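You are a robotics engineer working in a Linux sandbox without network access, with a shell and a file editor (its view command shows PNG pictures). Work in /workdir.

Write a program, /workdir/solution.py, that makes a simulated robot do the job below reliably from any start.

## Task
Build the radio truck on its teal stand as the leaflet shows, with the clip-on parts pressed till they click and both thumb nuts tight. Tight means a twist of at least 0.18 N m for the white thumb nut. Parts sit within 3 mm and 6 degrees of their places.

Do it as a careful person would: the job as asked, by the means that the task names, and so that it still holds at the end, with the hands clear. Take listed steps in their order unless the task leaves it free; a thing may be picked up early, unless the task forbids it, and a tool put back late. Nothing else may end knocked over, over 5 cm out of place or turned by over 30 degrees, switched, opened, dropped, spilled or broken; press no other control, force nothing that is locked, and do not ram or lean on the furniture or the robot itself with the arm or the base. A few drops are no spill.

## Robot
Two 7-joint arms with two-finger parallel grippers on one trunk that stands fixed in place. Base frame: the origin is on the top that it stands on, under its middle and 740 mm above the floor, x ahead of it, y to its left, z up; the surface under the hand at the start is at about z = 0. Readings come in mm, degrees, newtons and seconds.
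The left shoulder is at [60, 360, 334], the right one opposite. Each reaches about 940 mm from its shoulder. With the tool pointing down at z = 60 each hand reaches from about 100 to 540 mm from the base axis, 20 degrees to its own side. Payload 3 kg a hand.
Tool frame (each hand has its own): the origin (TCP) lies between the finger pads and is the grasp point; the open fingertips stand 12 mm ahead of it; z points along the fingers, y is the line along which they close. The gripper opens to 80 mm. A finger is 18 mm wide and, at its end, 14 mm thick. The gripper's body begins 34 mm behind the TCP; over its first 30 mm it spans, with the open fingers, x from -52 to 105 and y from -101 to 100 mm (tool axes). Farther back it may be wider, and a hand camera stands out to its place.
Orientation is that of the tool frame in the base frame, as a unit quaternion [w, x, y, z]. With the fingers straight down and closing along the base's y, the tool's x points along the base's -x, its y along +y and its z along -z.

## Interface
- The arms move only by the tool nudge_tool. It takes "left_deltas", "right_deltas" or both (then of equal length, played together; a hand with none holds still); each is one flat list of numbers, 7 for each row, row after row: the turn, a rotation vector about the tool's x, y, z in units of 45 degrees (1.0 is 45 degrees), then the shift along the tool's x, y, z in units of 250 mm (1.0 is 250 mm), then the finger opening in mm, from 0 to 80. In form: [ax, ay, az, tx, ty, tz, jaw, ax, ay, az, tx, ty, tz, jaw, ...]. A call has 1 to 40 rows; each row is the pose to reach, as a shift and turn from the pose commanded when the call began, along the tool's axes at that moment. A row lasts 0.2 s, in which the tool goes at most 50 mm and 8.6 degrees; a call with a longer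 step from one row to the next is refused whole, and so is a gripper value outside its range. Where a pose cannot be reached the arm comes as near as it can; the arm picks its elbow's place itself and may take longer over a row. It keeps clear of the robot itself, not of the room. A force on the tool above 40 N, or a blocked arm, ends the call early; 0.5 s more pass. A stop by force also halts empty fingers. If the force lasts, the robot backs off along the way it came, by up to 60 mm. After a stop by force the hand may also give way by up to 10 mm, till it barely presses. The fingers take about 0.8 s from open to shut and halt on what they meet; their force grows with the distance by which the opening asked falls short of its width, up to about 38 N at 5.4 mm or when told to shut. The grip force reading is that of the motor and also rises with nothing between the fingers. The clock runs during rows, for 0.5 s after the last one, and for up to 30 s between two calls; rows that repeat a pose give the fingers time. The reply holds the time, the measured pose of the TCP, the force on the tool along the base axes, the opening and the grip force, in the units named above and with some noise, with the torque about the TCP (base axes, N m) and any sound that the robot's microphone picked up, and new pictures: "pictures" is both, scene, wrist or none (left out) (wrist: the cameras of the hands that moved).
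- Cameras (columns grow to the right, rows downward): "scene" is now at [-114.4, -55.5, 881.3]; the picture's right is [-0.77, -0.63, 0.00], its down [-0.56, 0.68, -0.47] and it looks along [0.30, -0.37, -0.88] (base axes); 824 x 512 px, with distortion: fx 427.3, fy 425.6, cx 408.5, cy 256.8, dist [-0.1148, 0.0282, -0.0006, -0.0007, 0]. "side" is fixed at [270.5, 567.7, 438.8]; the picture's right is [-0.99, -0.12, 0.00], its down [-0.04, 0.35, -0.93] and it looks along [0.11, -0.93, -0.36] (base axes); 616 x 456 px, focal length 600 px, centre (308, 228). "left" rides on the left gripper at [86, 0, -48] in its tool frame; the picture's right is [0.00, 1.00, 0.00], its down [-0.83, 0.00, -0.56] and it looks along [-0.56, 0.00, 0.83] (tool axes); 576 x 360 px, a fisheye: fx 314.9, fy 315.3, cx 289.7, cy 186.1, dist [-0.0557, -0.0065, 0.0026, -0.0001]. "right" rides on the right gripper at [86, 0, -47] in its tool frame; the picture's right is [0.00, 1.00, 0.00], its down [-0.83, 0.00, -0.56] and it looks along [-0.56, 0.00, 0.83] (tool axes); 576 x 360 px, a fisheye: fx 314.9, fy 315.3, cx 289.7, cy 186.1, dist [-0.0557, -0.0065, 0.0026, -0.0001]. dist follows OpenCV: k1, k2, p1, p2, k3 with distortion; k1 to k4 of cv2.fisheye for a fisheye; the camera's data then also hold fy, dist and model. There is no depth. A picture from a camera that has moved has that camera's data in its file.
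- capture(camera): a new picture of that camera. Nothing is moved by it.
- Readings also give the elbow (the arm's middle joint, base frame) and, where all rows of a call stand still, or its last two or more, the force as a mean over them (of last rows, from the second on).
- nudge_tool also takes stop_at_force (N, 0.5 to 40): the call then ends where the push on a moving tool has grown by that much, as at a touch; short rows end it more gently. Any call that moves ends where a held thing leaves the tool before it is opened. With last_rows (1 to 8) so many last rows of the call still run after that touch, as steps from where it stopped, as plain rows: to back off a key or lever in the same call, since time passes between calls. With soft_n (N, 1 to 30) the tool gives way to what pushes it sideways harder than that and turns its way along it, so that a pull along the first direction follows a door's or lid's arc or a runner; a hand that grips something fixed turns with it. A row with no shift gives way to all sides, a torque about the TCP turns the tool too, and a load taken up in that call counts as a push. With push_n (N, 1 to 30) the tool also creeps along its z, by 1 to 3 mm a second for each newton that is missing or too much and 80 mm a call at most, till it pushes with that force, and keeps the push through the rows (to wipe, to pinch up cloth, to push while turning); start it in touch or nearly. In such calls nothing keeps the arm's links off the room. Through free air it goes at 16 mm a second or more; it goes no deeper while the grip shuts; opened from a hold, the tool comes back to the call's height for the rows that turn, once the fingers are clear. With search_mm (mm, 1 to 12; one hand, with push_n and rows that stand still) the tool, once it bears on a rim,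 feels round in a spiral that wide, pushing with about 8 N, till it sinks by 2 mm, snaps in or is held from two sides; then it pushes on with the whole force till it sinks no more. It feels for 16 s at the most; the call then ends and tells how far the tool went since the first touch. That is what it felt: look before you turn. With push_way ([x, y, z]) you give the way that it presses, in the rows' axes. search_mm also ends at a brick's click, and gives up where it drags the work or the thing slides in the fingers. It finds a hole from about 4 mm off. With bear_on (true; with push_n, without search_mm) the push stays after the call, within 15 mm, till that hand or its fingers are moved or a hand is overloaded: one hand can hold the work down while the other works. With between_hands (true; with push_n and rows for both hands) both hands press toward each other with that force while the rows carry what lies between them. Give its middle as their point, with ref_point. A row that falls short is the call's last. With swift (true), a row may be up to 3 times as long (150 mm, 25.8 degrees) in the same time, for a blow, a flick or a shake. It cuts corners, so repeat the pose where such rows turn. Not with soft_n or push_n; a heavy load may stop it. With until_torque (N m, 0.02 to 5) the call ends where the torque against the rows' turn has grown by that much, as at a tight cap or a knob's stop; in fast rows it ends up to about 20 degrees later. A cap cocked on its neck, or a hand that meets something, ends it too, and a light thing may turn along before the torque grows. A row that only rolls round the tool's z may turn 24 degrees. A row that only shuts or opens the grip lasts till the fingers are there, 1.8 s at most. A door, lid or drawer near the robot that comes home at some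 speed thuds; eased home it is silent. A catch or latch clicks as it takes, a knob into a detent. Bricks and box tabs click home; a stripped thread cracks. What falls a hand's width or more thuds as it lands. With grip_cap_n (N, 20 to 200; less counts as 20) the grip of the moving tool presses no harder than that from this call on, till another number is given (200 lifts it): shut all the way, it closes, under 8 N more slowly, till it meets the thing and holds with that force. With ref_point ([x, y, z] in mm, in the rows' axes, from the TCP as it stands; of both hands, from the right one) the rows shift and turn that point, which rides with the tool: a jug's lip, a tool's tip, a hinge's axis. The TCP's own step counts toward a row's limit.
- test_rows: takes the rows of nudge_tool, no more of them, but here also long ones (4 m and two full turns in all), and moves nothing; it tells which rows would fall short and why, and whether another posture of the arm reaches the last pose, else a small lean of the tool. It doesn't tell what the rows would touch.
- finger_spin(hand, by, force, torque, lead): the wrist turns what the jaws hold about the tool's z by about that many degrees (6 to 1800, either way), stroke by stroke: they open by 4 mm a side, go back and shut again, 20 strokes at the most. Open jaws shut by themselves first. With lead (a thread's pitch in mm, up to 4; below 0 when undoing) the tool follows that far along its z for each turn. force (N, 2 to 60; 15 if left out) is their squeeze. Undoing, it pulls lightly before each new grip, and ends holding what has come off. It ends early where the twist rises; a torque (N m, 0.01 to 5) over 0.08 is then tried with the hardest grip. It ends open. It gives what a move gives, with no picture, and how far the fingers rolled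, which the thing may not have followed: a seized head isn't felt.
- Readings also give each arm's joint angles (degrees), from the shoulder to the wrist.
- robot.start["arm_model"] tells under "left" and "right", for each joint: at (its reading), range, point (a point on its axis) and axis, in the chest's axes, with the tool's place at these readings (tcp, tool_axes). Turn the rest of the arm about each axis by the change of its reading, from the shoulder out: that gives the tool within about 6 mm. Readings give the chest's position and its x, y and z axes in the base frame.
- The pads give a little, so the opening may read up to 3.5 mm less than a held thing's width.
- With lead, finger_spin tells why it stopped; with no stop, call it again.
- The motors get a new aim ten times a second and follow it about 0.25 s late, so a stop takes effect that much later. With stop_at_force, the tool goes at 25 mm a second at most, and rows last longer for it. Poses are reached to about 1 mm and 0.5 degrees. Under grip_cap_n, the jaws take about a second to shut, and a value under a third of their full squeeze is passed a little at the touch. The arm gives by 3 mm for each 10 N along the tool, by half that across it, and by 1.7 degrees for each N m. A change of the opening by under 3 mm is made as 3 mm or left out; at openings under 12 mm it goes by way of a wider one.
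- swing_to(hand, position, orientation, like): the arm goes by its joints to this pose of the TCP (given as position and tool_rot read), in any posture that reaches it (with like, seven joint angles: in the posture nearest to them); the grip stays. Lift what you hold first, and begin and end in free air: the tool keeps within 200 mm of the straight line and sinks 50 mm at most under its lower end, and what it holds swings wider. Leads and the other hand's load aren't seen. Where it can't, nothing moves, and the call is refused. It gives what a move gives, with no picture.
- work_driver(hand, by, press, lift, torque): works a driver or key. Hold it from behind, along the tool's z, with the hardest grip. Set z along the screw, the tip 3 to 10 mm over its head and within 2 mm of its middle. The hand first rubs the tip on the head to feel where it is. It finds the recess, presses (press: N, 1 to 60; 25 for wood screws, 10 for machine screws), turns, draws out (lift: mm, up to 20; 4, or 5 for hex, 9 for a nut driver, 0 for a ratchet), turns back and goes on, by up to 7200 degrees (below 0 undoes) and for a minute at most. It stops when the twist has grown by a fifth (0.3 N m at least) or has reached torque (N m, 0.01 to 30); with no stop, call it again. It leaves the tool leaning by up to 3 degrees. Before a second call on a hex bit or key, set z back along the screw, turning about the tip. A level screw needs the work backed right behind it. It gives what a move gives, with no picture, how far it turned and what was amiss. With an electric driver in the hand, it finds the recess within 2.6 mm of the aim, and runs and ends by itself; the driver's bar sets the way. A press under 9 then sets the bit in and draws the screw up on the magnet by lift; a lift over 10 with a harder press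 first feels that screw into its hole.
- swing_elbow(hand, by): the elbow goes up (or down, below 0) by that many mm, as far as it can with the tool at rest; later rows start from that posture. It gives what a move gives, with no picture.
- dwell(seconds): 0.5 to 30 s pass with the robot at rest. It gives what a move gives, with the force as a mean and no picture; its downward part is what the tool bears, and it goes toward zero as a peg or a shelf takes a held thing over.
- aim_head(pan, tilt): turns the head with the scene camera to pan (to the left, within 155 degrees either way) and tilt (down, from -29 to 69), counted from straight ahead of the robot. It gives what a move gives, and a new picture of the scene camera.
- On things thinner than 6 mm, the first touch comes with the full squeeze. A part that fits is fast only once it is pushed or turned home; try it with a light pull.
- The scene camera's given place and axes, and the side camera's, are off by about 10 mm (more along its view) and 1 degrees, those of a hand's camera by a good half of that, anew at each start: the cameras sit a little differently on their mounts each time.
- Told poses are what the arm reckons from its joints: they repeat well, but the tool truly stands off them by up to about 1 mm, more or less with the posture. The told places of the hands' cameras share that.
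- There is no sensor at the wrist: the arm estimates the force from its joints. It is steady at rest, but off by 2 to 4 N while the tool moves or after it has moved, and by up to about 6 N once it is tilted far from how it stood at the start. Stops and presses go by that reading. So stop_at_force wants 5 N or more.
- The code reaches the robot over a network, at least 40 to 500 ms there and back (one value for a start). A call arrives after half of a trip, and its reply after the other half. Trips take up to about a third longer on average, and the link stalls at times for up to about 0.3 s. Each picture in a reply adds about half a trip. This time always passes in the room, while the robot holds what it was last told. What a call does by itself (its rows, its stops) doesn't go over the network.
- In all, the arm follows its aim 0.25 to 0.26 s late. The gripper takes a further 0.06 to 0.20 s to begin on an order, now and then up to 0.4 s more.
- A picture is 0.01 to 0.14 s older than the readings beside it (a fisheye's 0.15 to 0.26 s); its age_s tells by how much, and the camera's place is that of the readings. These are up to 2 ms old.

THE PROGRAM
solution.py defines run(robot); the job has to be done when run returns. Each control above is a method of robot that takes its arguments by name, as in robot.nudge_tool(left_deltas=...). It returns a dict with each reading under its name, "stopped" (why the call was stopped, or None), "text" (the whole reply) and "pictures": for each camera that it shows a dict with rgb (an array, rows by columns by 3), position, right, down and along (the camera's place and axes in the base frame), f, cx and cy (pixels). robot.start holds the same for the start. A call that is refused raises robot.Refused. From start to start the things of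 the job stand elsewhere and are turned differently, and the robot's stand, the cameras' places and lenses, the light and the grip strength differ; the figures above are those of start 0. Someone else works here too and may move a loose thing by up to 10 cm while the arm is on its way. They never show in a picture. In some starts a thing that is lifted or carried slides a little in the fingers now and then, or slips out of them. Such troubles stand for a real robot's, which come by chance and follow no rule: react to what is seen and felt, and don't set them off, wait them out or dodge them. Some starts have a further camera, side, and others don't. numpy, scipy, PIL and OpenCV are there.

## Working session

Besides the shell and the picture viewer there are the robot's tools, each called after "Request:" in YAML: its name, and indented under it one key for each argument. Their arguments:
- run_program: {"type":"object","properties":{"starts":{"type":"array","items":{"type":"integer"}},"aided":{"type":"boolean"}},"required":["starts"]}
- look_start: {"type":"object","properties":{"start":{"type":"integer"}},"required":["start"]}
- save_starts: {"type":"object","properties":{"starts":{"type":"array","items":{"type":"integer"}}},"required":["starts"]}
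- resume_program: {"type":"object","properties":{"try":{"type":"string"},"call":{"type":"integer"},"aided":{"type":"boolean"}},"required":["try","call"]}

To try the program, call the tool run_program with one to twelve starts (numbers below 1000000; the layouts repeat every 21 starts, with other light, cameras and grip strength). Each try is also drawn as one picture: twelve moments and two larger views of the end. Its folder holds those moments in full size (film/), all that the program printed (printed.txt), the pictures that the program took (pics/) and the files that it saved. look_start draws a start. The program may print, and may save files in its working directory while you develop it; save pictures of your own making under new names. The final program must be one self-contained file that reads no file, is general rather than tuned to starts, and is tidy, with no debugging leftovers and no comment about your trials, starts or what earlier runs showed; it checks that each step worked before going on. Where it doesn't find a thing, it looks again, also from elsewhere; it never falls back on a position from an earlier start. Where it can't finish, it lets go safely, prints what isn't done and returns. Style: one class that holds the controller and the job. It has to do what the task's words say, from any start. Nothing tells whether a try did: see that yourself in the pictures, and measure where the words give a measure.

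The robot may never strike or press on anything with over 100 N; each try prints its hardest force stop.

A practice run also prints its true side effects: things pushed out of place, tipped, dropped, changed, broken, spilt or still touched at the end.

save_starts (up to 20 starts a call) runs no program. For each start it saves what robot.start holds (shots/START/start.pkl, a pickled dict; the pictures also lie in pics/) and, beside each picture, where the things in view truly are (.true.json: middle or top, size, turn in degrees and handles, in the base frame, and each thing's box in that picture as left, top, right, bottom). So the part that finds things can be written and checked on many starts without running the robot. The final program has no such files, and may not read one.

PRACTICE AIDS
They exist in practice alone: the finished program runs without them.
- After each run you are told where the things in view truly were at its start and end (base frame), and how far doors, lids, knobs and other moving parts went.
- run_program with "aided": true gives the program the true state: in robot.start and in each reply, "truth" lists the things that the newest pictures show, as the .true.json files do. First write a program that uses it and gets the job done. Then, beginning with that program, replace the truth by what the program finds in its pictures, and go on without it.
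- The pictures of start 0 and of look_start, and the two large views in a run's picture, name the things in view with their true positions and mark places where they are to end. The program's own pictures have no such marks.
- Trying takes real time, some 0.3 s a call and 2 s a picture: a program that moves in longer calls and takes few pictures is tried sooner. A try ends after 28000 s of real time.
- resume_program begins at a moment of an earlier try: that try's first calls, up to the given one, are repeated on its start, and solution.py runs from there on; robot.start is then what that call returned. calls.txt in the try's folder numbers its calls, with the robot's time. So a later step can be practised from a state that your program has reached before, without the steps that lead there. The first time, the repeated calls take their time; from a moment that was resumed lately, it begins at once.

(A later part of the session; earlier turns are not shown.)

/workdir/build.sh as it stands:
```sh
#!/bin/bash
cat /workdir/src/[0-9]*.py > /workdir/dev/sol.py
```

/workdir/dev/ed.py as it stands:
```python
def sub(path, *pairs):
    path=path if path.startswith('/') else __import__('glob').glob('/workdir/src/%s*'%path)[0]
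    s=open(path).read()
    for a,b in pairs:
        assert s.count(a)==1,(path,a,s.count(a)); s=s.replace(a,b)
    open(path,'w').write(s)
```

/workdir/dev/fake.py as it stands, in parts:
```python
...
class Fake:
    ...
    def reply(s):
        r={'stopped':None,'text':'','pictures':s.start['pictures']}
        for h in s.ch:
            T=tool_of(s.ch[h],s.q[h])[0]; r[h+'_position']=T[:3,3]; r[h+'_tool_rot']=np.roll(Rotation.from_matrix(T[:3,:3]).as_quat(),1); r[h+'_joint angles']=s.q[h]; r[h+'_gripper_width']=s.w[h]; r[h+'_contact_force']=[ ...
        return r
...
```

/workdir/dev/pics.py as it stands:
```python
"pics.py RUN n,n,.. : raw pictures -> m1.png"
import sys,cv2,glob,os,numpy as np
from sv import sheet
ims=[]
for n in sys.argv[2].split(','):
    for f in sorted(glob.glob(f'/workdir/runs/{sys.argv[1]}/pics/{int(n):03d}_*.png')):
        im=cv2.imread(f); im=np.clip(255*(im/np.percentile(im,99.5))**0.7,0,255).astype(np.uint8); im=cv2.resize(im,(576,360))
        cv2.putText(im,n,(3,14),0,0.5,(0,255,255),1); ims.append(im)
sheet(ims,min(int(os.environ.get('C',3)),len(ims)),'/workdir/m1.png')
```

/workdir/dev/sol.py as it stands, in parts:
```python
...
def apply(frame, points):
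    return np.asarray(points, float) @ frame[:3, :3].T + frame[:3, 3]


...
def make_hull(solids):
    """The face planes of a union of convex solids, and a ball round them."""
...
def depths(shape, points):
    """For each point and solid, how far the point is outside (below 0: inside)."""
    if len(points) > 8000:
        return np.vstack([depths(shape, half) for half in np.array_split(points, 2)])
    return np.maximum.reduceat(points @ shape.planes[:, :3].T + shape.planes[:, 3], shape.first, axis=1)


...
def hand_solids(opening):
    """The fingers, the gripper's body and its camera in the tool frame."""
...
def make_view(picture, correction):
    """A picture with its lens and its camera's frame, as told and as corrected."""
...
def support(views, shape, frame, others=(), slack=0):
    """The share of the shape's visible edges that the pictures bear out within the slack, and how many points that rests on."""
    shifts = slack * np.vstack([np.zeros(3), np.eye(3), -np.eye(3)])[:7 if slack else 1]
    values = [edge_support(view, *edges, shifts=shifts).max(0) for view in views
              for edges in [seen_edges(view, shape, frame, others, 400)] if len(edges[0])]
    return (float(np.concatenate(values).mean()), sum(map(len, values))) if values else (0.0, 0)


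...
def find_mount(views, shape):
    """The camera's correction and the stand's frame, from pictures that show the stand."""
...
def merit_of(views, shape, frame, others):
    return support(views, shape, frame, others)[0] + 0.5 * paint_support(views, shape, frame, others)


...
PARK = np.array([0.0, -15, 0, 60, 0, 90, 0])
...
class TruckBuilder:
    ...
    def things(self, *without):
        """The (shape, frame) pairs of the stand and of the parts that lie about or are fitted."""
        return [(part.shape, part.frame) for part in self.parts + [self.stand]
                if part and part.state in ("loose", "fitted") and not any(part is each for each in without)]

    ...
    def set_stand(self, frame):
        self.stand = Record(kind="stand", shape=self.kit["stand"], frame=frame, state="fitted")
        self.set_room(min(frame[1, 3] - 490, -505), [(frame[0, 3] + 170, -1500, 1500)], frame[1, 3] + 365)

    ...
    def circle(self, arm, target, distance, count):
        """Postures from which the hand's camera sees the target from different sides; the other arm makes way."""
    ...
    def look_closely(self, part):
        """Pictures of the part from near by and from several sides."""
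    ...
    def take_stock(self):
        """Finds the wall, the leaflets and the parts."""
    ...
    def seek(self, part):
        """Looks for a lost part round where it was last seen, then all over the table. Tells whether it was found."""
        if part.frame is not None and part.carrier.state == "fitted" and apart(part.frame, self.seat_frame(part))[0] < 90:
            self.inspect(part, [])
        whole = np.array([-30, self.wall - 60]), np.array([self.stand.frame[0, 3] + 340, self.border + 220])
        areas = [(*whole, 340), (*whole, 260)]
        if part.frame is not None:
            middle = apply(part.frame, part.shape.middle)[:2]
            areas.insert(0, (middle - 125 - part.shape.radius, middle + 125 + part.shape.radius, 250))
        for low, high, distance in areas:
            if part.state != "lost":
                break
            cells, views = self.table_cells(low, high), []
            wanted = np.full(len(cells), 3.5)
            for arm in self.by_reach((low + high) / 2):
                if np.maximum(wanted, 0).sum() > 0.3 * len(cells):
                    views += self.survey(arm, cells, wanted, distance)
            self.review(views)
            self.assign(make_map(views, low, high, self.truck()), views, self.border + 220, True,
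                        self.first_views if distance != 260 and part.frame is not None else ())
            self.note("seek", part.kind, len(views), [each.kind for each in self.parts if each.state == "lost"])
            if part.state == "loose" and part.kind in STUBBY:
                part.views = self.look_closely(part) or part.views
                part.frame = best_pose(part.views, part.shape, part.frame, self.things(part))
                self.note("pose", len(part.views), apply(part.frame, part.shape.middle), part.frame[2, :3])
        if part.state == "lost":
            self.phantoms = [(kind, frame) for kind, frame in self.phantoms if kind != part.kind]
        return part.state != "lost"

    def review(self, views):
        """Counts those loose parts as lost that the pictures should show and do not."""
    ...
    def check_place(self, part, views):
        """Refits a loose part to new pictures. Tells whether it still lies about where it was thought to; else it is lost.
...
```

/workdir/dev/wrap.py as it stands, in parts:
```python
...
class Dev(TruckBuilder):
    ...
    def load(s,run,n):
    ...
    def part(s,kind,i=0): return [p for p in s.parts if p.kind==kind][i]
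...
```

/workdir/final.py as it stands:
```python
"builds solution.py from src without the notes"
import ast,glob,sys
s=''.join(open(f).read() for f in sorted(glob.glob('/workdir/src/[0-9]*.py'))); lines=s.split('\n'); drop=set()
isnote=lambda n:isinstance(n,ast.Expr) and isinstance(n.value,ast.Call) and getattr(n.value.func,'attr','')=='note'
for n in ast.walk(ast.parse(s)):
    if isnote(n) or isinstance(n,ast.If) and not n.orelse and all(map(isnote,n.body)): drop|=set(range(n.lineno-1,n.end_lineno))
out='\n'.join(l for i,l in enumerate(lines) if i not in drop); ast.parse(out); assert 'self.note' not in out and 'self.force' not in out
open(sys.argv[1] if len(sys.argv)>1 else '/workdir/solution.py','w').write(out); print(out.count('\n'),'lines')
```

View /workdir/runs/081_start183/film.png

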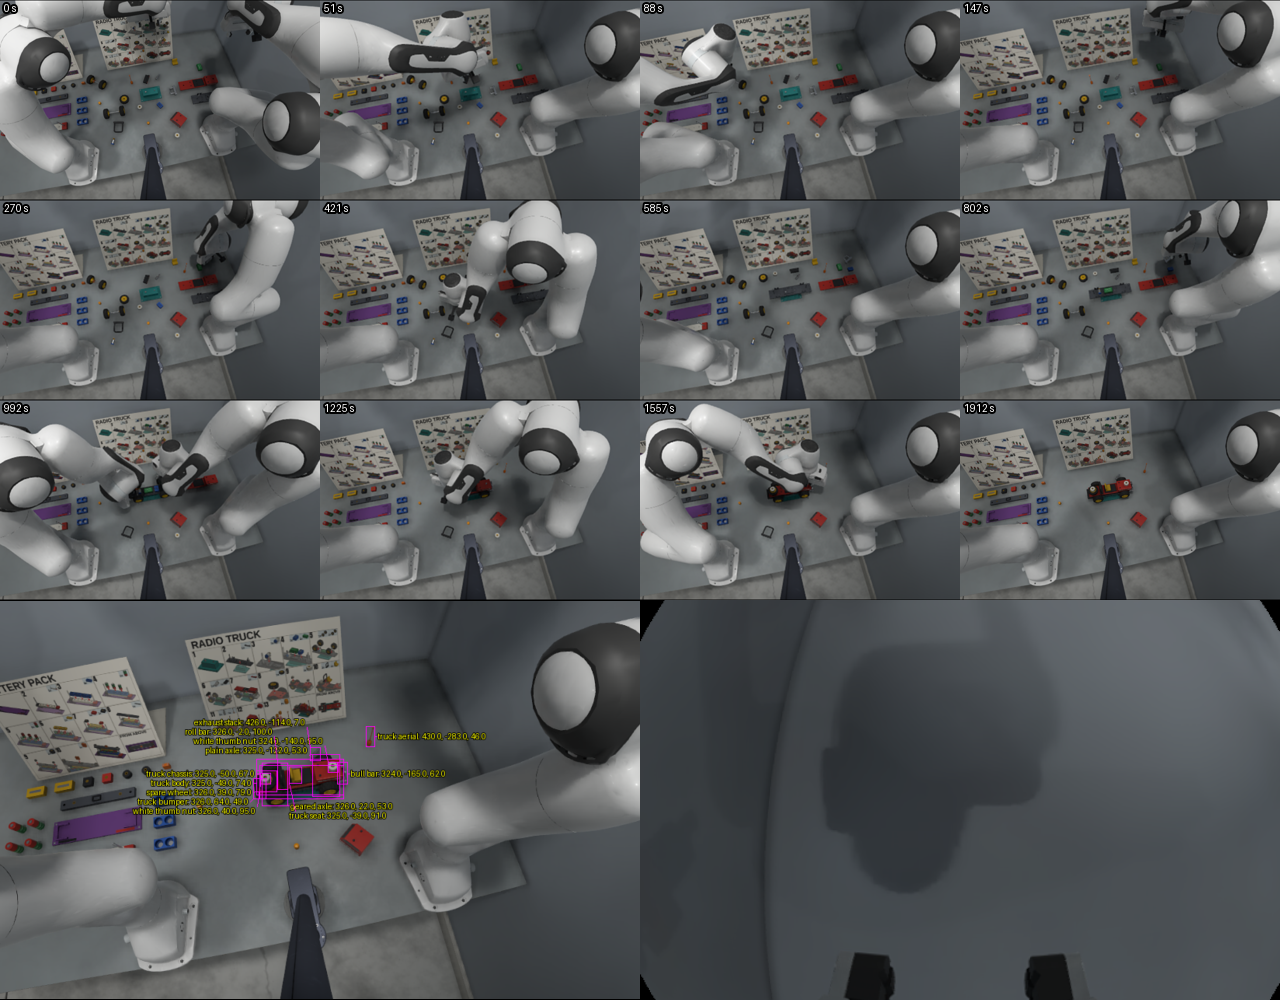

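View /workdir/runs/081_start184/film.png

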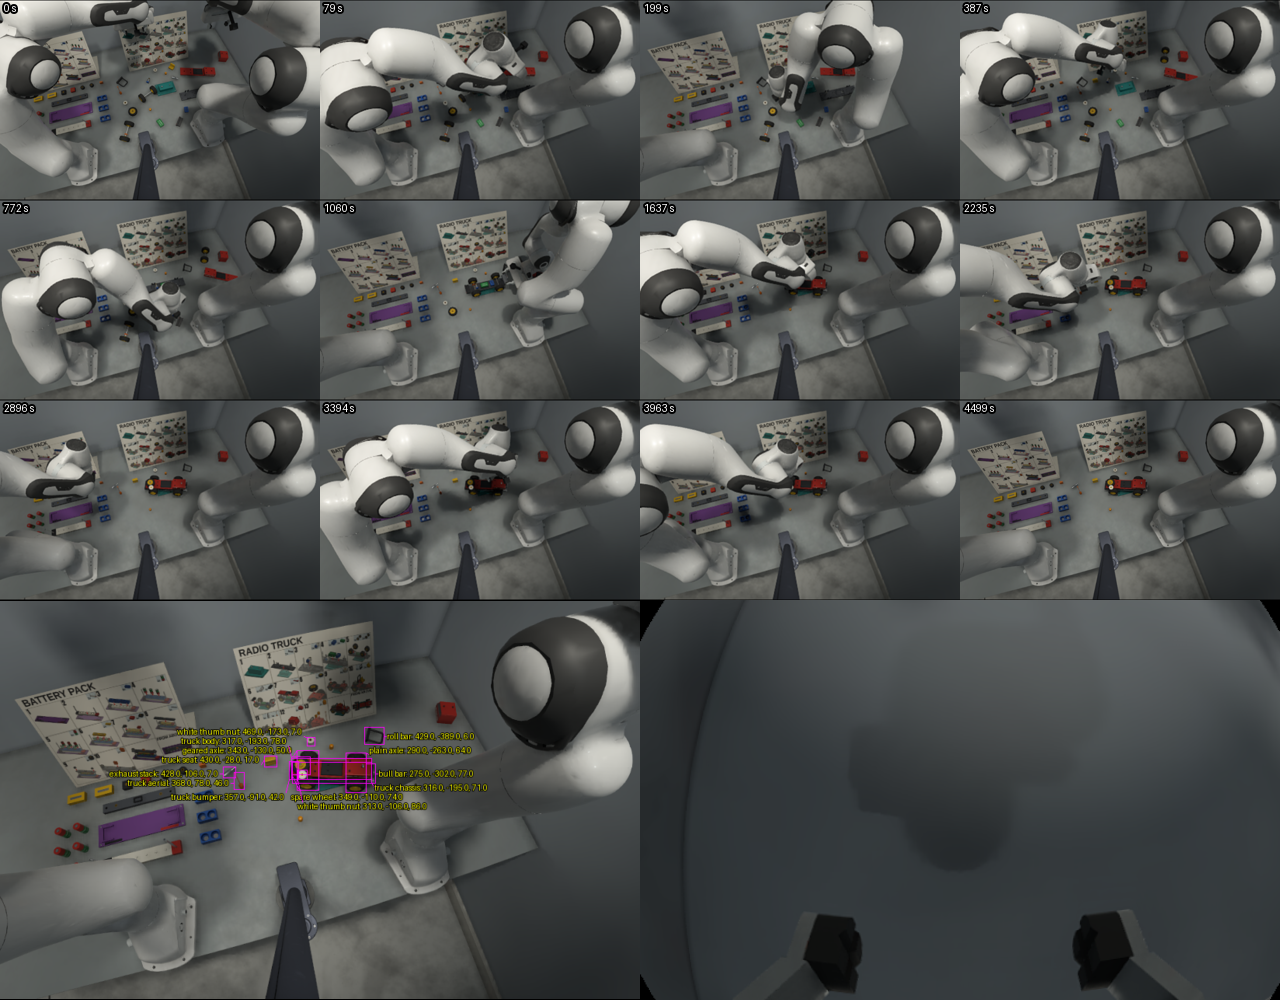

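```bash
cd /workdir; sed -n 640,680p runs/081_start184/calls.txt | cut -c1-110 | tr '\n' ';'; echo; ./py - <<'E'
import glob,json
fs=sorted(glob.glob('/workdir/runs/081_start184/pics/*.json'),key=lambda f:int(f.split('/')[-1].split('_')[0]))
for f in fs:
    n=int(f.split('/')[-1].split('_')[0])
    if 660<n<770:
        j=json.load(open(f)); print(n,f.split('_')[-1][:1],[round(x) for x in j['position']],end='; ')
print(j.keys())
E
sed -n 1,140p src/50_robot.py | grep -v "^$" | sed -n 1,125p
```

```text
640 1286.5 s nudge_tool;641 1287.3 s nudge_tool;642 1288.3 s nudge_tool;643 1289.2 s nudge_tool;644 1290.2 s nudge_tool;645 1291.5 s nudge_tool;646 1292.4 s nudge_tool;647 1295.7 s swing_to;648 1299.1 s swing_to;649 1300.5 s nudge_tool;650 1302.5 s nudge_tool;651 1303.5 s nudge_tool;652 1306.4 s nudge_tool;653 1307.7 s nudge_tool;654 1308.7 s nudge_tool;655 1310.0 s nudge_tool;656 1311.2 s nudge_tool;657 1314.6 s swing_to;658 1317.9 s swing_to;659 1319.0 s nudge_tool;660 1321.2 s nudge_tool;661 1322.2 s nudge_tool;662 1325.1 s nudge_tool;663 1326.1 s nudge_tool;664 1328.6 s nudge_tool;665 1329.9 s nudge_tool;666 1335.5 s nudge_tool;667 1337.0 s nudge_tool;668 1338.0 s nudge_tool;669 1398.1 s finger_spin;670 1399.5 s nudge_tool;671 1400.7 s nudge_tool;672 1401.7 s nudge_tool;673 1402.8 s nudge_tool;674 1407.5 s swing_to;675 1408.9 s nudge_tool;676 1412.2 s swing_to;677 1413.2 s nudge_tool;678 1416.0 s swing_to;679 1417.0 s nudge_tool;680 1419.1 s swing_to;
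662 l [400, -155, 178]; 667 l [143, 34, 184]; 669 l [144, 35, 104]; 673 l [145, 37, 63]; 678 l [400, -155, 194]; 680 l [400, -155, 187]; 682 l [400, -155, 169]; 687 l [400, -154, 156]; 694 l [400, -156, 195]; 697 l [368, -186, 221]; 699 l [368, -186, 191]; 701 l [368, -186, 176]; 706 l [211, 85, 182]; 708 l [211, 85, 102]; 712 l [211, 86, 61]; 717 l [368, -185, 210]; 719 l [366, -186, 185]; 721 l [366, -186, 167]; 726 l [368, -186, 156]; 732 l [357, -28, 209]; 734 l [334, -220, 230]; 736 l [396, -106, 257]; 738 l [223, -27, 230]; 740 l [283, -70, 270]; 743 l [333, -225, 230]; 745 l [305, -62, 269]; 747 l [222, -32, 230]; 749 l [283, -75, 269]; 751 l [318, -154, 244]; 753 l [200, -131, 232]; 755 l [272, -46, 228]; 757 l [334, 34, 241]; 759 l [279, 20, 230]; 761 l [329, -90, 244]; 763 l [373, -139, 237]; 765 l [467, -150, 232]; 767 l [419, -35, 236]; 769 l [289, -230, 240]; dict_keys(['position', 'right', 'down', 'along', 'f', 'cx', 'cy', 'fy', 'dist', 'model', 'age_s'])
# ---------------------------------------------------------------- the controller and the job
PARK = np.array([0.0, -15, 0, 60, 0, 90, 0])
FLOOR = 90
EFFORT = np.array([1, 1, 0.8, 0.7, 0.4, 0.4, 0.25])
class TruckBuilder:
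    def __init__(self, robot):
        self.robot, self.state, self.sounds = robot, dict(robot.start), []
        self.dice = np.random.default_rng(0)
        self.kit = make_kit()
        self.mounts, self.screens = make_hull(mount_solids() + barred_solids(100)), make_hull(mount_solids())
        self.holds = {kind: make_holds(kind, self.kit[kind]) for kind in PINCHES}
        self.parts, self.stand, self.failures, self.missed, self.phantoms = [], None, [], [], []
        self.first_views, self.first_places, self.suspect = [], [], None
        self.set_room(-500, [(480, -1500, 1500)], 2000)
        self.arms = [self.make_arm(name) for name in ("left", "right")]
    def make_arm(self, name):
        chain = make_chain(self.robot.start, name)
        arm = Record(name=name, chain=chain, balls=arm_balls(chain), jaw=80.0, correction=np.eye(4), load=None,
                     top=0, slant=np.zeros(2), offset=np.zeros(3), calibrated=False)
        arm.aim = self.tool(arm)
        arm.camera = inv(arm.aim) @ make_view(self.robot.start["pictures"][name], np.eye(4)).told
        return arm
    # ------------------------------------------------------------ single calls
    def call(self, control, **arguments):
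        """Works a control. Raises InterruptedError if a held part has left the fingers."""
        try:
            reply = getattr(self.robot, control)(**arguments)
        except self.robot.Refused:
            reply = {"stopped": "refused", "text": ""}
        self.state.update(reply)
        self.sounds += [line for line in reply["text"].splitlines() if line.startswith("heard")]
        for arm in self.arms:
            if arm.load and "left the tool" in (reply["stopped"] or ""):
                self.state.update(self.robot.nudge_tool(pictures="none", **{arm.name + "_deltas": [0] * 14}))
            if arm.load and self.state[arm.name + "_gripper_width"] < 2:
                part, arm.load, arm.aim = arm.load, None, self.tool(arm)
                part.frame, part.state = arm.aim @ inv(part.grip), "lost"
                raise InterruptedError(f"The {part.kind} slipped out of the fingers.")
        return reply
    def clicks(self):
        """How many clips have been heard to take, less those heard to come off again."""
        return sum(sound.count("snap") + sound.count("click") - sound.count("pop") for sound in self.sounds)
    def tool(self, arm):
        frame = shift(*self.state[arm.name + "_position"])
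        frame[:3, :3] = Rotation.from_quat(np.roll(self.state[arm.name + "_tool_rot"], -1)).as_matrix()
        return frame
    def joints(self, arm):
        return np.array(self.state[arm.name + "_joint angles"], float)
    def other(self, arm):
        return self.arms[arm is self.arms[0]]
    def play(self, ways, pictures="none", **options):
        """Plays a list of tool frames for each (arm, frames) pair, all in one call."""
        for arm, frames in ways:
            steps = [untwist(inv(arm.aim) @ frame) for frame in frames]
            options[arm.name + "_deltas"] = [float(v) for step in steps for v in (*step[3:] / 45, *step[:3] / 250, arm.jaw)]
        reply = self.call("nudge_tool", pictures=pictures, **options)
        for arm, frames in ways:
            arm.aim = self.tool(arm) if reply["stopped"] or "short by" in reply["text"] else frames[-1]
        return reply
    def glide(self, arm, goal, pace=40, rest=0, **options):
        """Moves the tool straight to the goal through free air, by at most pace a row. Tells whether it got there."""
        for _ in range(4):
            distance, angle = apart(arm.aim, goal)
            count = int(max(distance / pace, angle / 7.5)) + 1
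            frames = list(between(arm.aim, goal, np.arange(1, count + 1) / count)) + [goal] * rest
            self.play([(arm, frames[:40])], **options)
            if count <= 40 or arm.aim is not frames[39]:
                break
        return self.arrived(arm, goal)
    def arrived(self, arm, goal):
        """Whether the tool stands at the goal. If it is farther from its aim than the arm gives, it has lost that aim."""
        if max(np.divide(apart(self.tool(arm), arm.aim), (12, 5))) > 1:
            arm.aim = self.tool(arm)
        return max(np.divide(apart(self.tool(arm), goal), (3, 2))) < 1
    def set_jaw(self, arm, opening):
        arm.jaw = float(np.clip(opening, 0, 80))
        self.play([(arm, [arm.aim] * 2)])
        return self.state[arm.name + "_gripper_width"]
    def look(self, arm):
        picture = self.play([(arm, [arm.aim] * 2)], pictures="wrist")["pictures"][arm.name]
        view = make_view(picture, arm.correction)
        view.tool, view.opening, view.offset = self.tool(arm), self.state[arm.name + "_gripper_width"], arm.offset
        view.blockers = [(self.screens, np.eye(4))]
        for each in self.arms:
            solids = hand_solids(self.state[each.name + "_gripper_width"])
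            hand = make_hull(solids[:5] if each is arm else solids)
            hand.planes[:, 3] -= 1.5
            view.blockers.append((hand, self.tool(each)))
        return view
    # ------------------------------------------------------------ travel
    def things(self, *without):
        """The (shape, frame) pairs of the stand and of the parts that lie about or are fitted."""
        return [(part.shape, part.frame) for part in self.parts + [self.stand]
                if part and part.state in ("loose", "fitted") and not any(part is each for each in without)]
    def truck(self):
        """The (shape, frame) pairs of the fitted parts."""
        return [(part.shape, part.frame) for part in self.parts if part.state == "fitted"]
    def gauge(self, arm, load=None, low=False, neighbour=None):
        """A function that gives, for postures, the arm's room to the surroundings and to the robot itself.
        load is a (shape, frame in the tool) pair. With low, the hand may come near the table and the parts."""
        balls, other = arm.balls, self.other(arm)
        if load:
            centres, radii = cover(apply(arm.chain.tool @ load[1], load[0].skin))
            balls = Record(link=np.r_[balls.link, np.full(len(radii), 7)], centre=np.vstack([balls.centre, centres]),
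                           radius=np.r_[balls.radius, radii])
        fixed = ball_centres(other.chain, other.balls, self.joints(other) if neighbour is None else neighbour)[0]
        outer, inner, far = balls.link >= 2, balls.link <= 2, balls.link >= 5
        high = outer & ((balls.link < 6) | (balls.radius > 45)) if low else outer
        tree = cKDTree(np.vstack([apply(frame, shape.skin[::5]) for shape, frame in self.things()] + [[0, 0, -1000]]))
        def measure(joints):
            centres = ball_centres(arm.chain, balls, joints)
            flat, size = centres.reshape(-1, 3), centres.shape[:2]
            room = np.minimum(depths(self.easel, flat).min(1), flat[:, 1] - self.wall).reshape(size) - balls.radius
            parts = tree.query(centres[:, high], distance_upper_bound=90)[0]
            ground = np.minimum(parts - 8, centres[:, high, 2] - (20 if low else FLOOR)) - balls.radius[high]
            body = np.minimum((cdist(flat, fixed) - other.balls.radius - 10).min(1).reshape(size),
                              depths(self.mounts, flat).min(1).reshape(size) + np.where(high, 0, 30))
```

```bash
cd /workdir; C=4 ./py dev/pics.py 081_start184 680,687,694,701,712,717,719,721,726,732,736,740; cp m1.png m3.png; cat > dev/re183.py <<'E'
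import sys,glob,json
from off import *
run=sys.argv[1]; last=int(sys.argv[2]); pics=[]
for f in sorted(glob.glob(f'/workdir/runs/{run}/pics/*.json'),key=lambda f:int(f.split('/')[-1].split('_')[0])):
    n,h=f.split('/')[-1][:-5].split('_'); n=int(n)
    if 0<n<=last and h in('left','right'):
        j=json.load(open(f)); j['rgb']=cv2.imread(f[:-5]+'.png')[...,::-1].copy(); pics.append((n,h,j))
print([(n,h[0],int(j['position'][2])) for n,h,j in pics])
E
./py dev/re183.py 081_start183 150 | cut -c1-1500; grep -n "def plan_fitting" -A22 src/60_plan.py | cut -c1-170; grep -n "def plan_shift" -A30 src/60_plan.py | cut -c1-170
```

```text
[(8, 'l', 197), (12, 'l', 197), (16, 'l', 248), (20, 'l', 196), (24, 'l', 249), (27, 'l', 196), (30, 'l', 316), (33, 'l', 339), (37, 'l', 337), (40, 'l', 336), (42, 'l', 322), (45, 'l', 324), (48, 'l', 315), (50, 'l', 334), (53, 'l', 318), (55, 'l', 339), (58, 'l', 338), (60, 'l', 319), (63, 'l', 327), (65, 'l', 337), (73, 'r', 197), (77, 'r', 197), (81, 'r', 249), (84, 'r', 232), (88, 'r', 249), (91, 'r', 196), (95, 'r', 305), (98, 'r', 335), (101, 'r', 327), (103, 'r', 336), (106, 'r', 318), (109, 'r', 328), (112, 'r', 223), (114, 'r', 143), (117, 'r', 103), (122, 'r', 223), (131, 'r', 203), (133, 'r', 124), (136, 'r', 84), (142, 'r', 203)]
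83:    def plan_fitting(self, part, starts=None):
84-        """The plan that takes the part straight to its seat when its turn comes, from where it lies or from one of the starts."""
85-        symmetries, seat = part.shape.symmetries, self.seat_frame(part)
86-        arms = [self.arms[int(seat[1, 3] < self.stand.frame[1, 3])]] if part.kind in OUTBOARD else self.arms
87-        lean = 2 if part.kind == "nut" else 66 if part.kind in CLIPPED else 26
88-        return self.plan(part, starts or (part.frame @ symmetries, 0), (seat @ symmetries, 0), self.things_then(part), lean, arms)
89-
90-    def spot_costs(self, part, spots, turns):
91-        """For each spot of the table and each of the part's frames about it, how hemmed in it would lie there, and its room."""
92-        things = self.things(part) + [(each.shape, self.seat_frame(each)) for each in self.parts if each.state != "fitted"]
93-        relief = make_relief(things, self.fixtures, spots)
94-        low, tall = (cv2.distanceTransform((relief.heights < height).astype(np.uint8), cv2.DIST_L2, 3) for height in (2, 44))
95-        points = thinned_points(part.shape.skin, 8) @ turns[:, :3, :3].transpose(0, 2, 1) + turns[:, None, :3, 3]
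96-        cells = (spots[:, None, None] + points[..., :2] - relief.low).astype(int)
97-        room = low[cells[..., 0], cells[..., 1]].min(2)
98-        costs = np.maximum(0, 1 - tall[tuple((spots - relief.low).astype(int).T)] / 125) + norm(spots - part.frame[:2, 3], axis=1) / 1500
99-        return costs[:, None] + 2 * np.maximum(0, 1 - room / (70 if points[..., 2].max() > 44 else 35)) ** 2, room
100-
101-    def free_spots(self, part, pose, shunned=None):
102-        """Frames at which the part could rest in this pose on the best free spots of the table, and their costs."""
103-        (x, y), turns = self.stand.frame[:2, 3], spins("z", 12) @ pose
104-        spots = np.mgrid[130:x + 170:15, max(self.wall + 80, y - 480):self.border - 30:15].reshape(2, -1).T
105-        costs, room = self.spot_costs(part, spots, turns)
133:    def plan_shift(self, part, shunned=None):
134-        """A plan that puts the part on a free spot, turned if need be, from where its way is easier; or None.
135-
136-        Its "after" is the cost of the move that would follow: to its seat, or else to a handier pose.
137-        A part that is as easily turned to that pose from where it lies is turned at once.
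138-        Without such a prospect a part is moved only if it is in the way, or has not just been put where it lies."""
139-        here, things = (part.frame @ part.shape.symmetries, 0), self.things(part)
140-        poses = [template.pose for template in part.shape.templates]
141-        now = max(range(len(poses)), key=lambda index: (here[0][:, 2, :3] @ poses[index][2, :3]).max())
142-        quarters = [index for index, pose in enumerate(poses)
143-                    if poses[now][2, 2] < -0.3 and abs(pose[2, 2]) < 0.3 and rests_firmly(part.shape, pose)]
144-        spots = {index: self.free_spots(part, poses[index], shunned) for index in {now, 0, *quarters}}
145-
146-        def onward(starts, goal):
147-            if goal is None:
148-                return self.plan_fitting(part, starts)
149-            return self.plan_setting(part, starts, spots[goal][0][::2], spots[goal][1][::2] + 2, self.things_then(part))
150-
151-        routes = [(now, None)] * (part.kind in UNSTEADY) + [(0, None), (now, None)]
152-        routes += [(index, goal) for index in [now] * (now != 0) + quarters for goal in (None, 0)] + [(now, index) for index in quarters]
153-        found, turnings = [], {}
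154-        for index, goal in dict.fromkeys(routes):
155-            frames, costs = spots[index]
156-            for _ in range(4 if len(spots[goal or 0][0]) else 0):
157-                after = len(frames) and index == now and onward((frames, costs), goal)
158-                chosen = [after.pick.index] if after else np.arange(len(frames) * (index != now))
159-                plan = len(chosen) and self.plan_setting(part, here, frames[chosen], costs[chosen], things)
160-                if not (plan or after):
161-                    break
162-                after = after or onward((plan.rest[None], 0), goal)
163-                if plan and after:
```

View /workdir/m3.png

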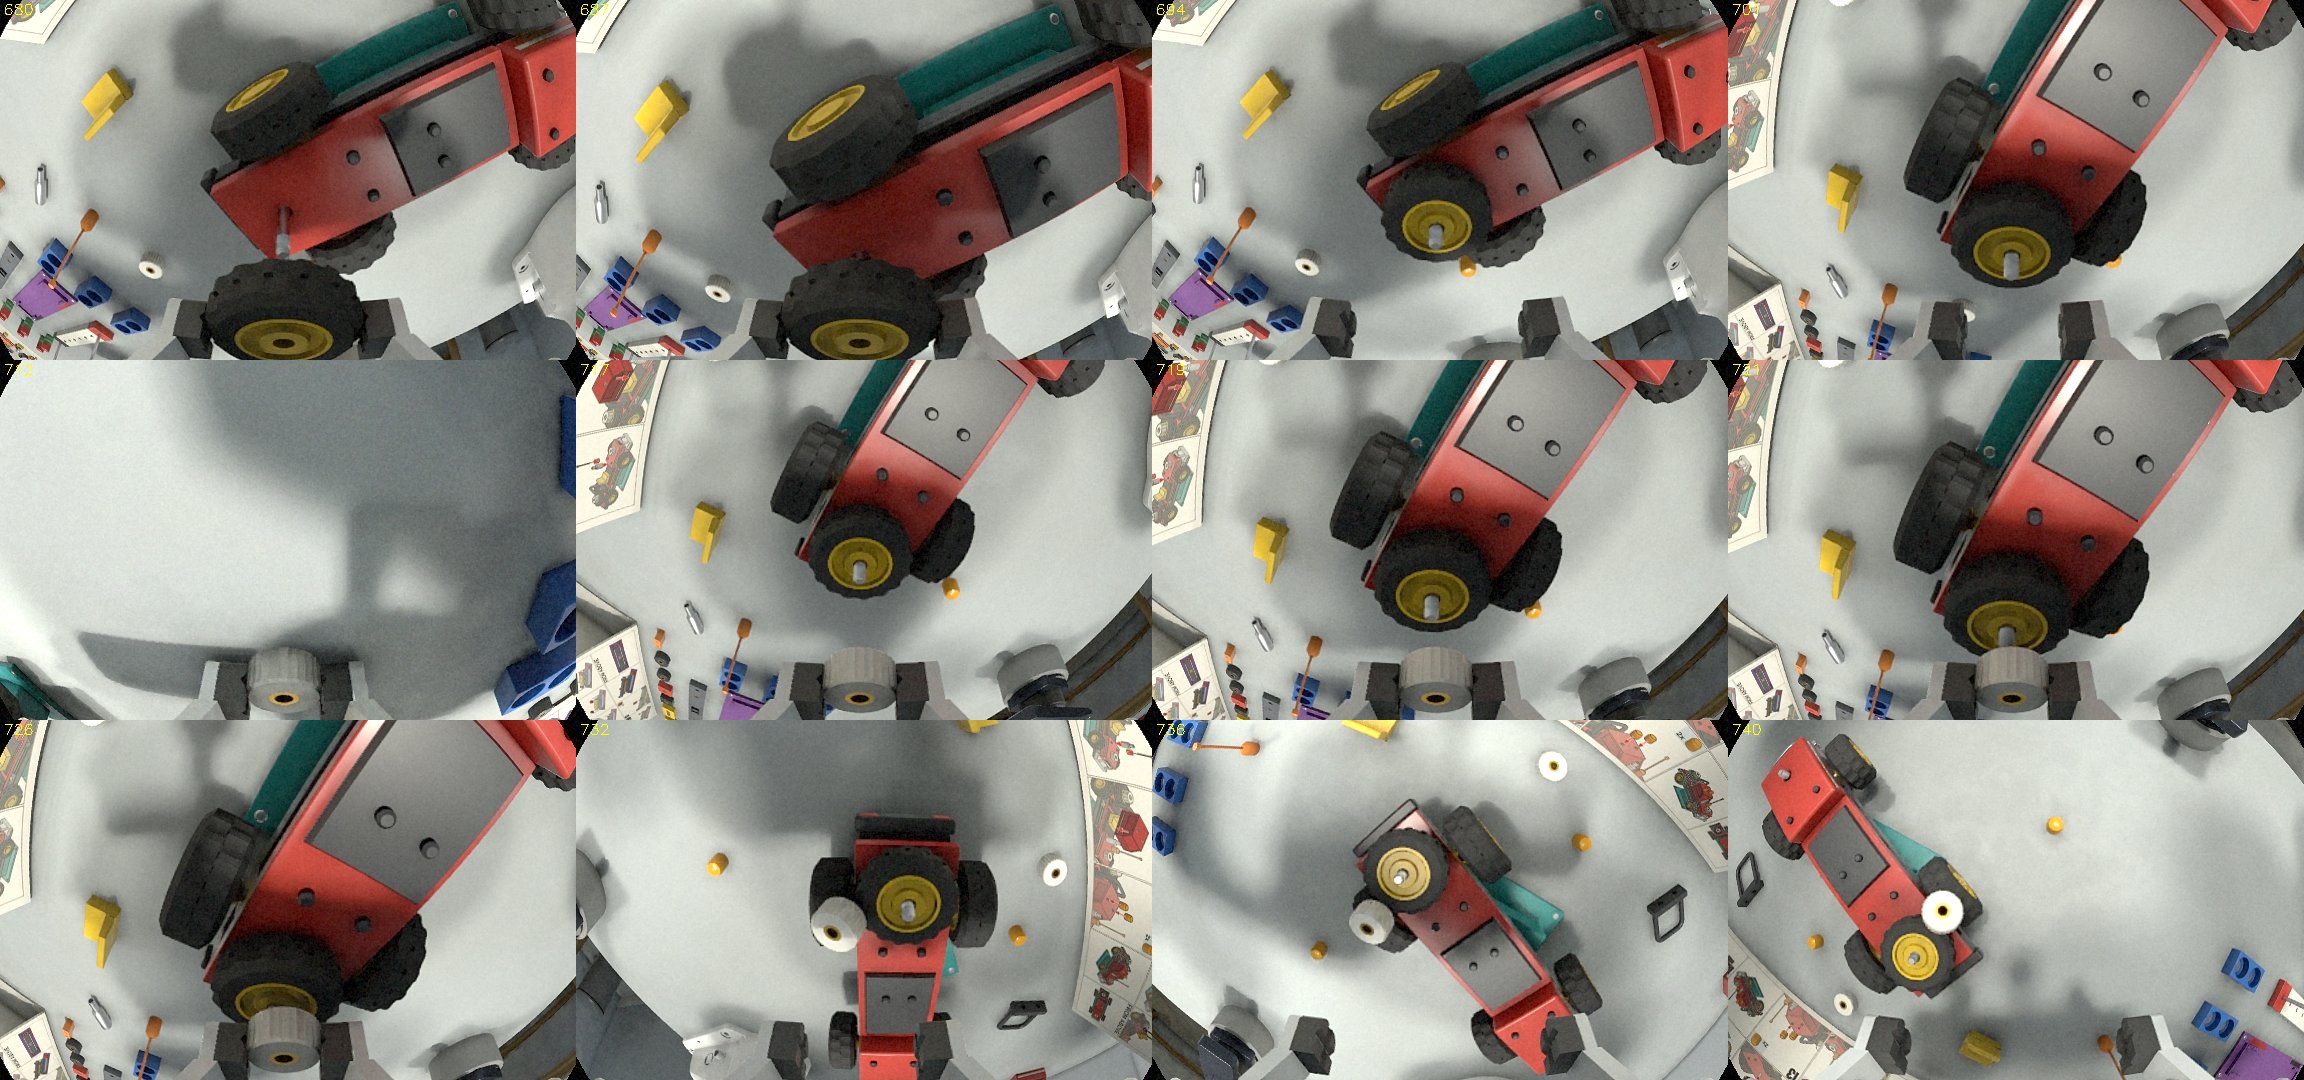

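```bash
cd /workdir; cat >> dev/re183.py <<'E'
b=Dev(Fake(183%21)); b.loud=True; views=[]
for a in b.arms: b.robot.q[a.name]=PARK.copy()
b.state.update(b.robot.reply())
for a in b.arms:
    vs=[]
    for i,(n,h,j) in enumerate([p for p in pics if p[1]==a.name]):
        v=make_view(j,np.eye(4)); v.tool=v.told@inv(a.camera); v.opening=(80,50,20)[min(i,5)%3]; v.offset=np.zeros(3)
        hand=make_hull(hand_solids(v.opening)[:5]); hand.planes[:,3]-=1.5; v.blockers=[(b.screens,np.eye(4)),(hand,v.tool)]; vs.append(v)
    a.correction,f=find_mount(vs[:6],b.kit['stand']); b.set_stand(f)
    for v in vs: v.frame=v.told@a.correction
    views+=vs
b.look_round=lambda:views
TruckBuilder.take_stock(b)
for p in b.parts:
    if p.kind in('exhaust','aerial','beacon','cab'): print(p.kind,p.state,p.frame is not None and (apply(p.frame,p.shape.middle).round(),merit_of(p.views,p.shape,p.frame,b.things(p))))
print(b.wall,b.border)
E
timeout 70 ./py dev/re183.py 081_start183 110 2>&1 | tail -9 | cut -c1-200; grep -n '"clock"' src/*.py dev/wrap.py | head -3
```

```text
[(8, 'l', 197), (12, 'l', 197), (16, 'l', 248), (20, 'l', 196), (24, 'l', 249), (27, 'l', 196), (30, 'l', 316), (33, 'l', 339), (37, 'l', 337), (40, 'l', 336), (42, 'l', 322), (45, 'l', 324), (48, 'l'
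0 gears [0.47 -0.39]
exhaust loose (array([  62., -442.,   21.]), 0.4076501388981746)
aerial loose (array([418.,  46.,  45.]), 0.9525392911739563)
cab loose (array([ 139., -167.,   26.]), 0.9694883140263897)
beacon loose (array([155.,  -8.,   8.]), 1.013768840932456)
beacon loose (array([323., 242.,   7.]), 1.0418012061564852)
-588.3726662360622 314.1273337639378
```

```bash
cd /workdir/dev; grep -n "def mount_solids" -A14 ../src/*.py | cut -c1-190; cat > /tmp/e.py <<'E'
from ed import sub
sub('80_', ('''            views = self.look_closely(part)
            self.check_place(part, views)
            self.review(views)
''','''            views = self.look_closely(part)
            self.check_place(part, views)
            self.review(views)
            if part.state == "loose" and support(views, part.shape, part.frame, self.things(part))[1] < 15:
                part.state = "lost"
                self.phantoms.append((part.kind, part.frame))
'''))
E
PYTHONPATH=. ../py /tmp/e.py; cd ..; ./build.sh; cat >> dev/re183.py <<'E'
p=b.part('exhaust'); pts=apply(p.frame,p.shape.skin[::3])
print('screens',np.percentile(depths(b.screens,pts).min(1),(0,15,50,100)).round(),'mounts',np.percentile(depths(b.mounts,pts).min(1),(0,15,50,100)).round())
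print('circle',[len(b.circle(a,apply(p.frame,p.shape.middle),d,4)) for a in b.arms for d in (214,270)])
E
timeout 70 ./py dev/re183.py 081_start183 110 2>&1 | tail -2 | cut -c1-200
```

```text
../src/20_parts.py:153:def mount_solids():
../src/20_parts.py-154-    """The fixed parts of the robot: the feet of the arms, and the head's mast with its clamp."""
../src/20_parts.py-155-    solids = [peg(5, 0, 0, 54, 47, ""), peg(5, 0, 54, 86, 43, ""), box(-80, 74, -26, 26, 86, 108, ""),
../src/20_parts.py-156-              rod((-22, 0, 108), (-170, 0, 860), 38, ""), peg(-140, 0, 820, 980, 90, "")]
../src/20_parts.py-157-    for s in BOTH:
../src/20_parts.py-158-        heel = [(x, s * 360 + t * y, z) for t in BOTH for x, y, top in ((62, 96, 12), (-95, 72, 12), (60, 64, 140), (-95, 52, 80))
../src/20_parts.py-159-                for z in (0, top)]
../src/20_parts.py-160-        solids += [peg(60, s * 360, 0, 155, 68, ""), peg(60, s * 360, 140, 290, 62, ""), (np.array(heel, float), "")]
../src/20_parts.py-161-    return solids
../src/20_parts.py-162-
../src/20_parts.py-163-
../src/20_parts.py-164-def barred_solids(radius):
../src/20_parts.py-165-    """The space round the arms' feet into which the robot does not let its hands go."""
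../src/20_parts.py-166-    rings = [(0, -19), (28, -5), (60, 0), (125, 0), (175, -13), (215, -54)]
../src/20_parts.py-167-    return [(np.vstack([peg(60, s * 360, z, z + 1, radius + less, "")[0] for z, less in rings]), "barred") for s in BOTH]
screens [-7. -4. -0.  7.] mounts [-18. -14.  -7.   4.]
circle [0, 0, 0, 0]
```

```bash
cd /workdir/dev; cat > /tmp/e.py <<'E'
from ed import sub
sub('55_', ('''it reaches into the leaflet, has been looked for there in vain, has another side up
        than before, or the earlier pictures show it there already although no such part lay there."""''',
'''it reaches into the leaflet or the robot, has been looked for there in vain, has another
        side up than before, or the earlier pictures show it there already although no such part lay there."""'''),
('''        middle = apply(frame, shape.middle)
        if (depths(self.easel, apply(frame, shape.skin[::3])).min(1) < -4).mean() > 0.15:
''','''        middle, skin = apply(frame, shape.middle), apply(frame, shape.skin[::3])
        if (depths(self.easel, skin).min(1) < -4).mean() > 0.15 or (depths(self.screens, skin).min(1) < 1).mean() > 0.3:
'''))
E
PYTHONPATH=. ../py /tmp/e.py; cd ..; ./build.sh; ./py final.py; timeout 70 ./py dev/re183.py 081_start183 110 2>&1 | tail -8 | cut -c1-200; diff final_080.py solution.py; ./py -c "import solution"; cp solution.py final_082.py
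```

```text
2787 lines
Traceback (most recent call last):
  File "/workdir/dev/re183.py", line 25, in <module>
    p=b.part('exhaust'); pts=apply(p.frame,p.shape.skin[::3])
                             ~~~~~^^^^^^^^^^^^^^^^^^^^^^^^^^^
  File "/workdir/dev/sol.py", line 47, in apply
    return np.asarray(points, float) @ frame[:3, :3].T + frame[:3, 3]
                                       ~~~~~^^^^^^^^
TypeError: 'NoneType' object is not subscriptable
1860,1861c1860,1861
<         """How much speaks against a find: it reaches into the leaflet, has been looked for there in vain, has another side up
<         than before, or the earlier pictures show it there already although no such part lay there."""
---
>         """How much speaks against a find: it reaches into the leaflet or the robot, has been looked for there in vain, has another
>         side up than before, or the earlier pictures show it there already although no such part lay there."""
1863,1864c1863,1864
<         middle = apply(frame, shape.middle)
<         if (depths(self.easel, apply(frame, shape.skin[::3])).min(1) < -4).mean() > 0.15:
---
>         middle, skin = apply(frame, shape.middle), apply(frame, shape.skin[::3])
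>         if (depths(self.easel, skin).min(1) < -4).mean() > 0.15 or (depths(self.screens, skin).min(1) < 1).mean() > 0.3:
2739a2740,2742
>             if part.state == "loose" and support(views, part.shape, part.frame, self.things(part))[1] < 15:
>                 part.state = "lost"
>                 self.phantoms.append((part.kind, part.frame))
```

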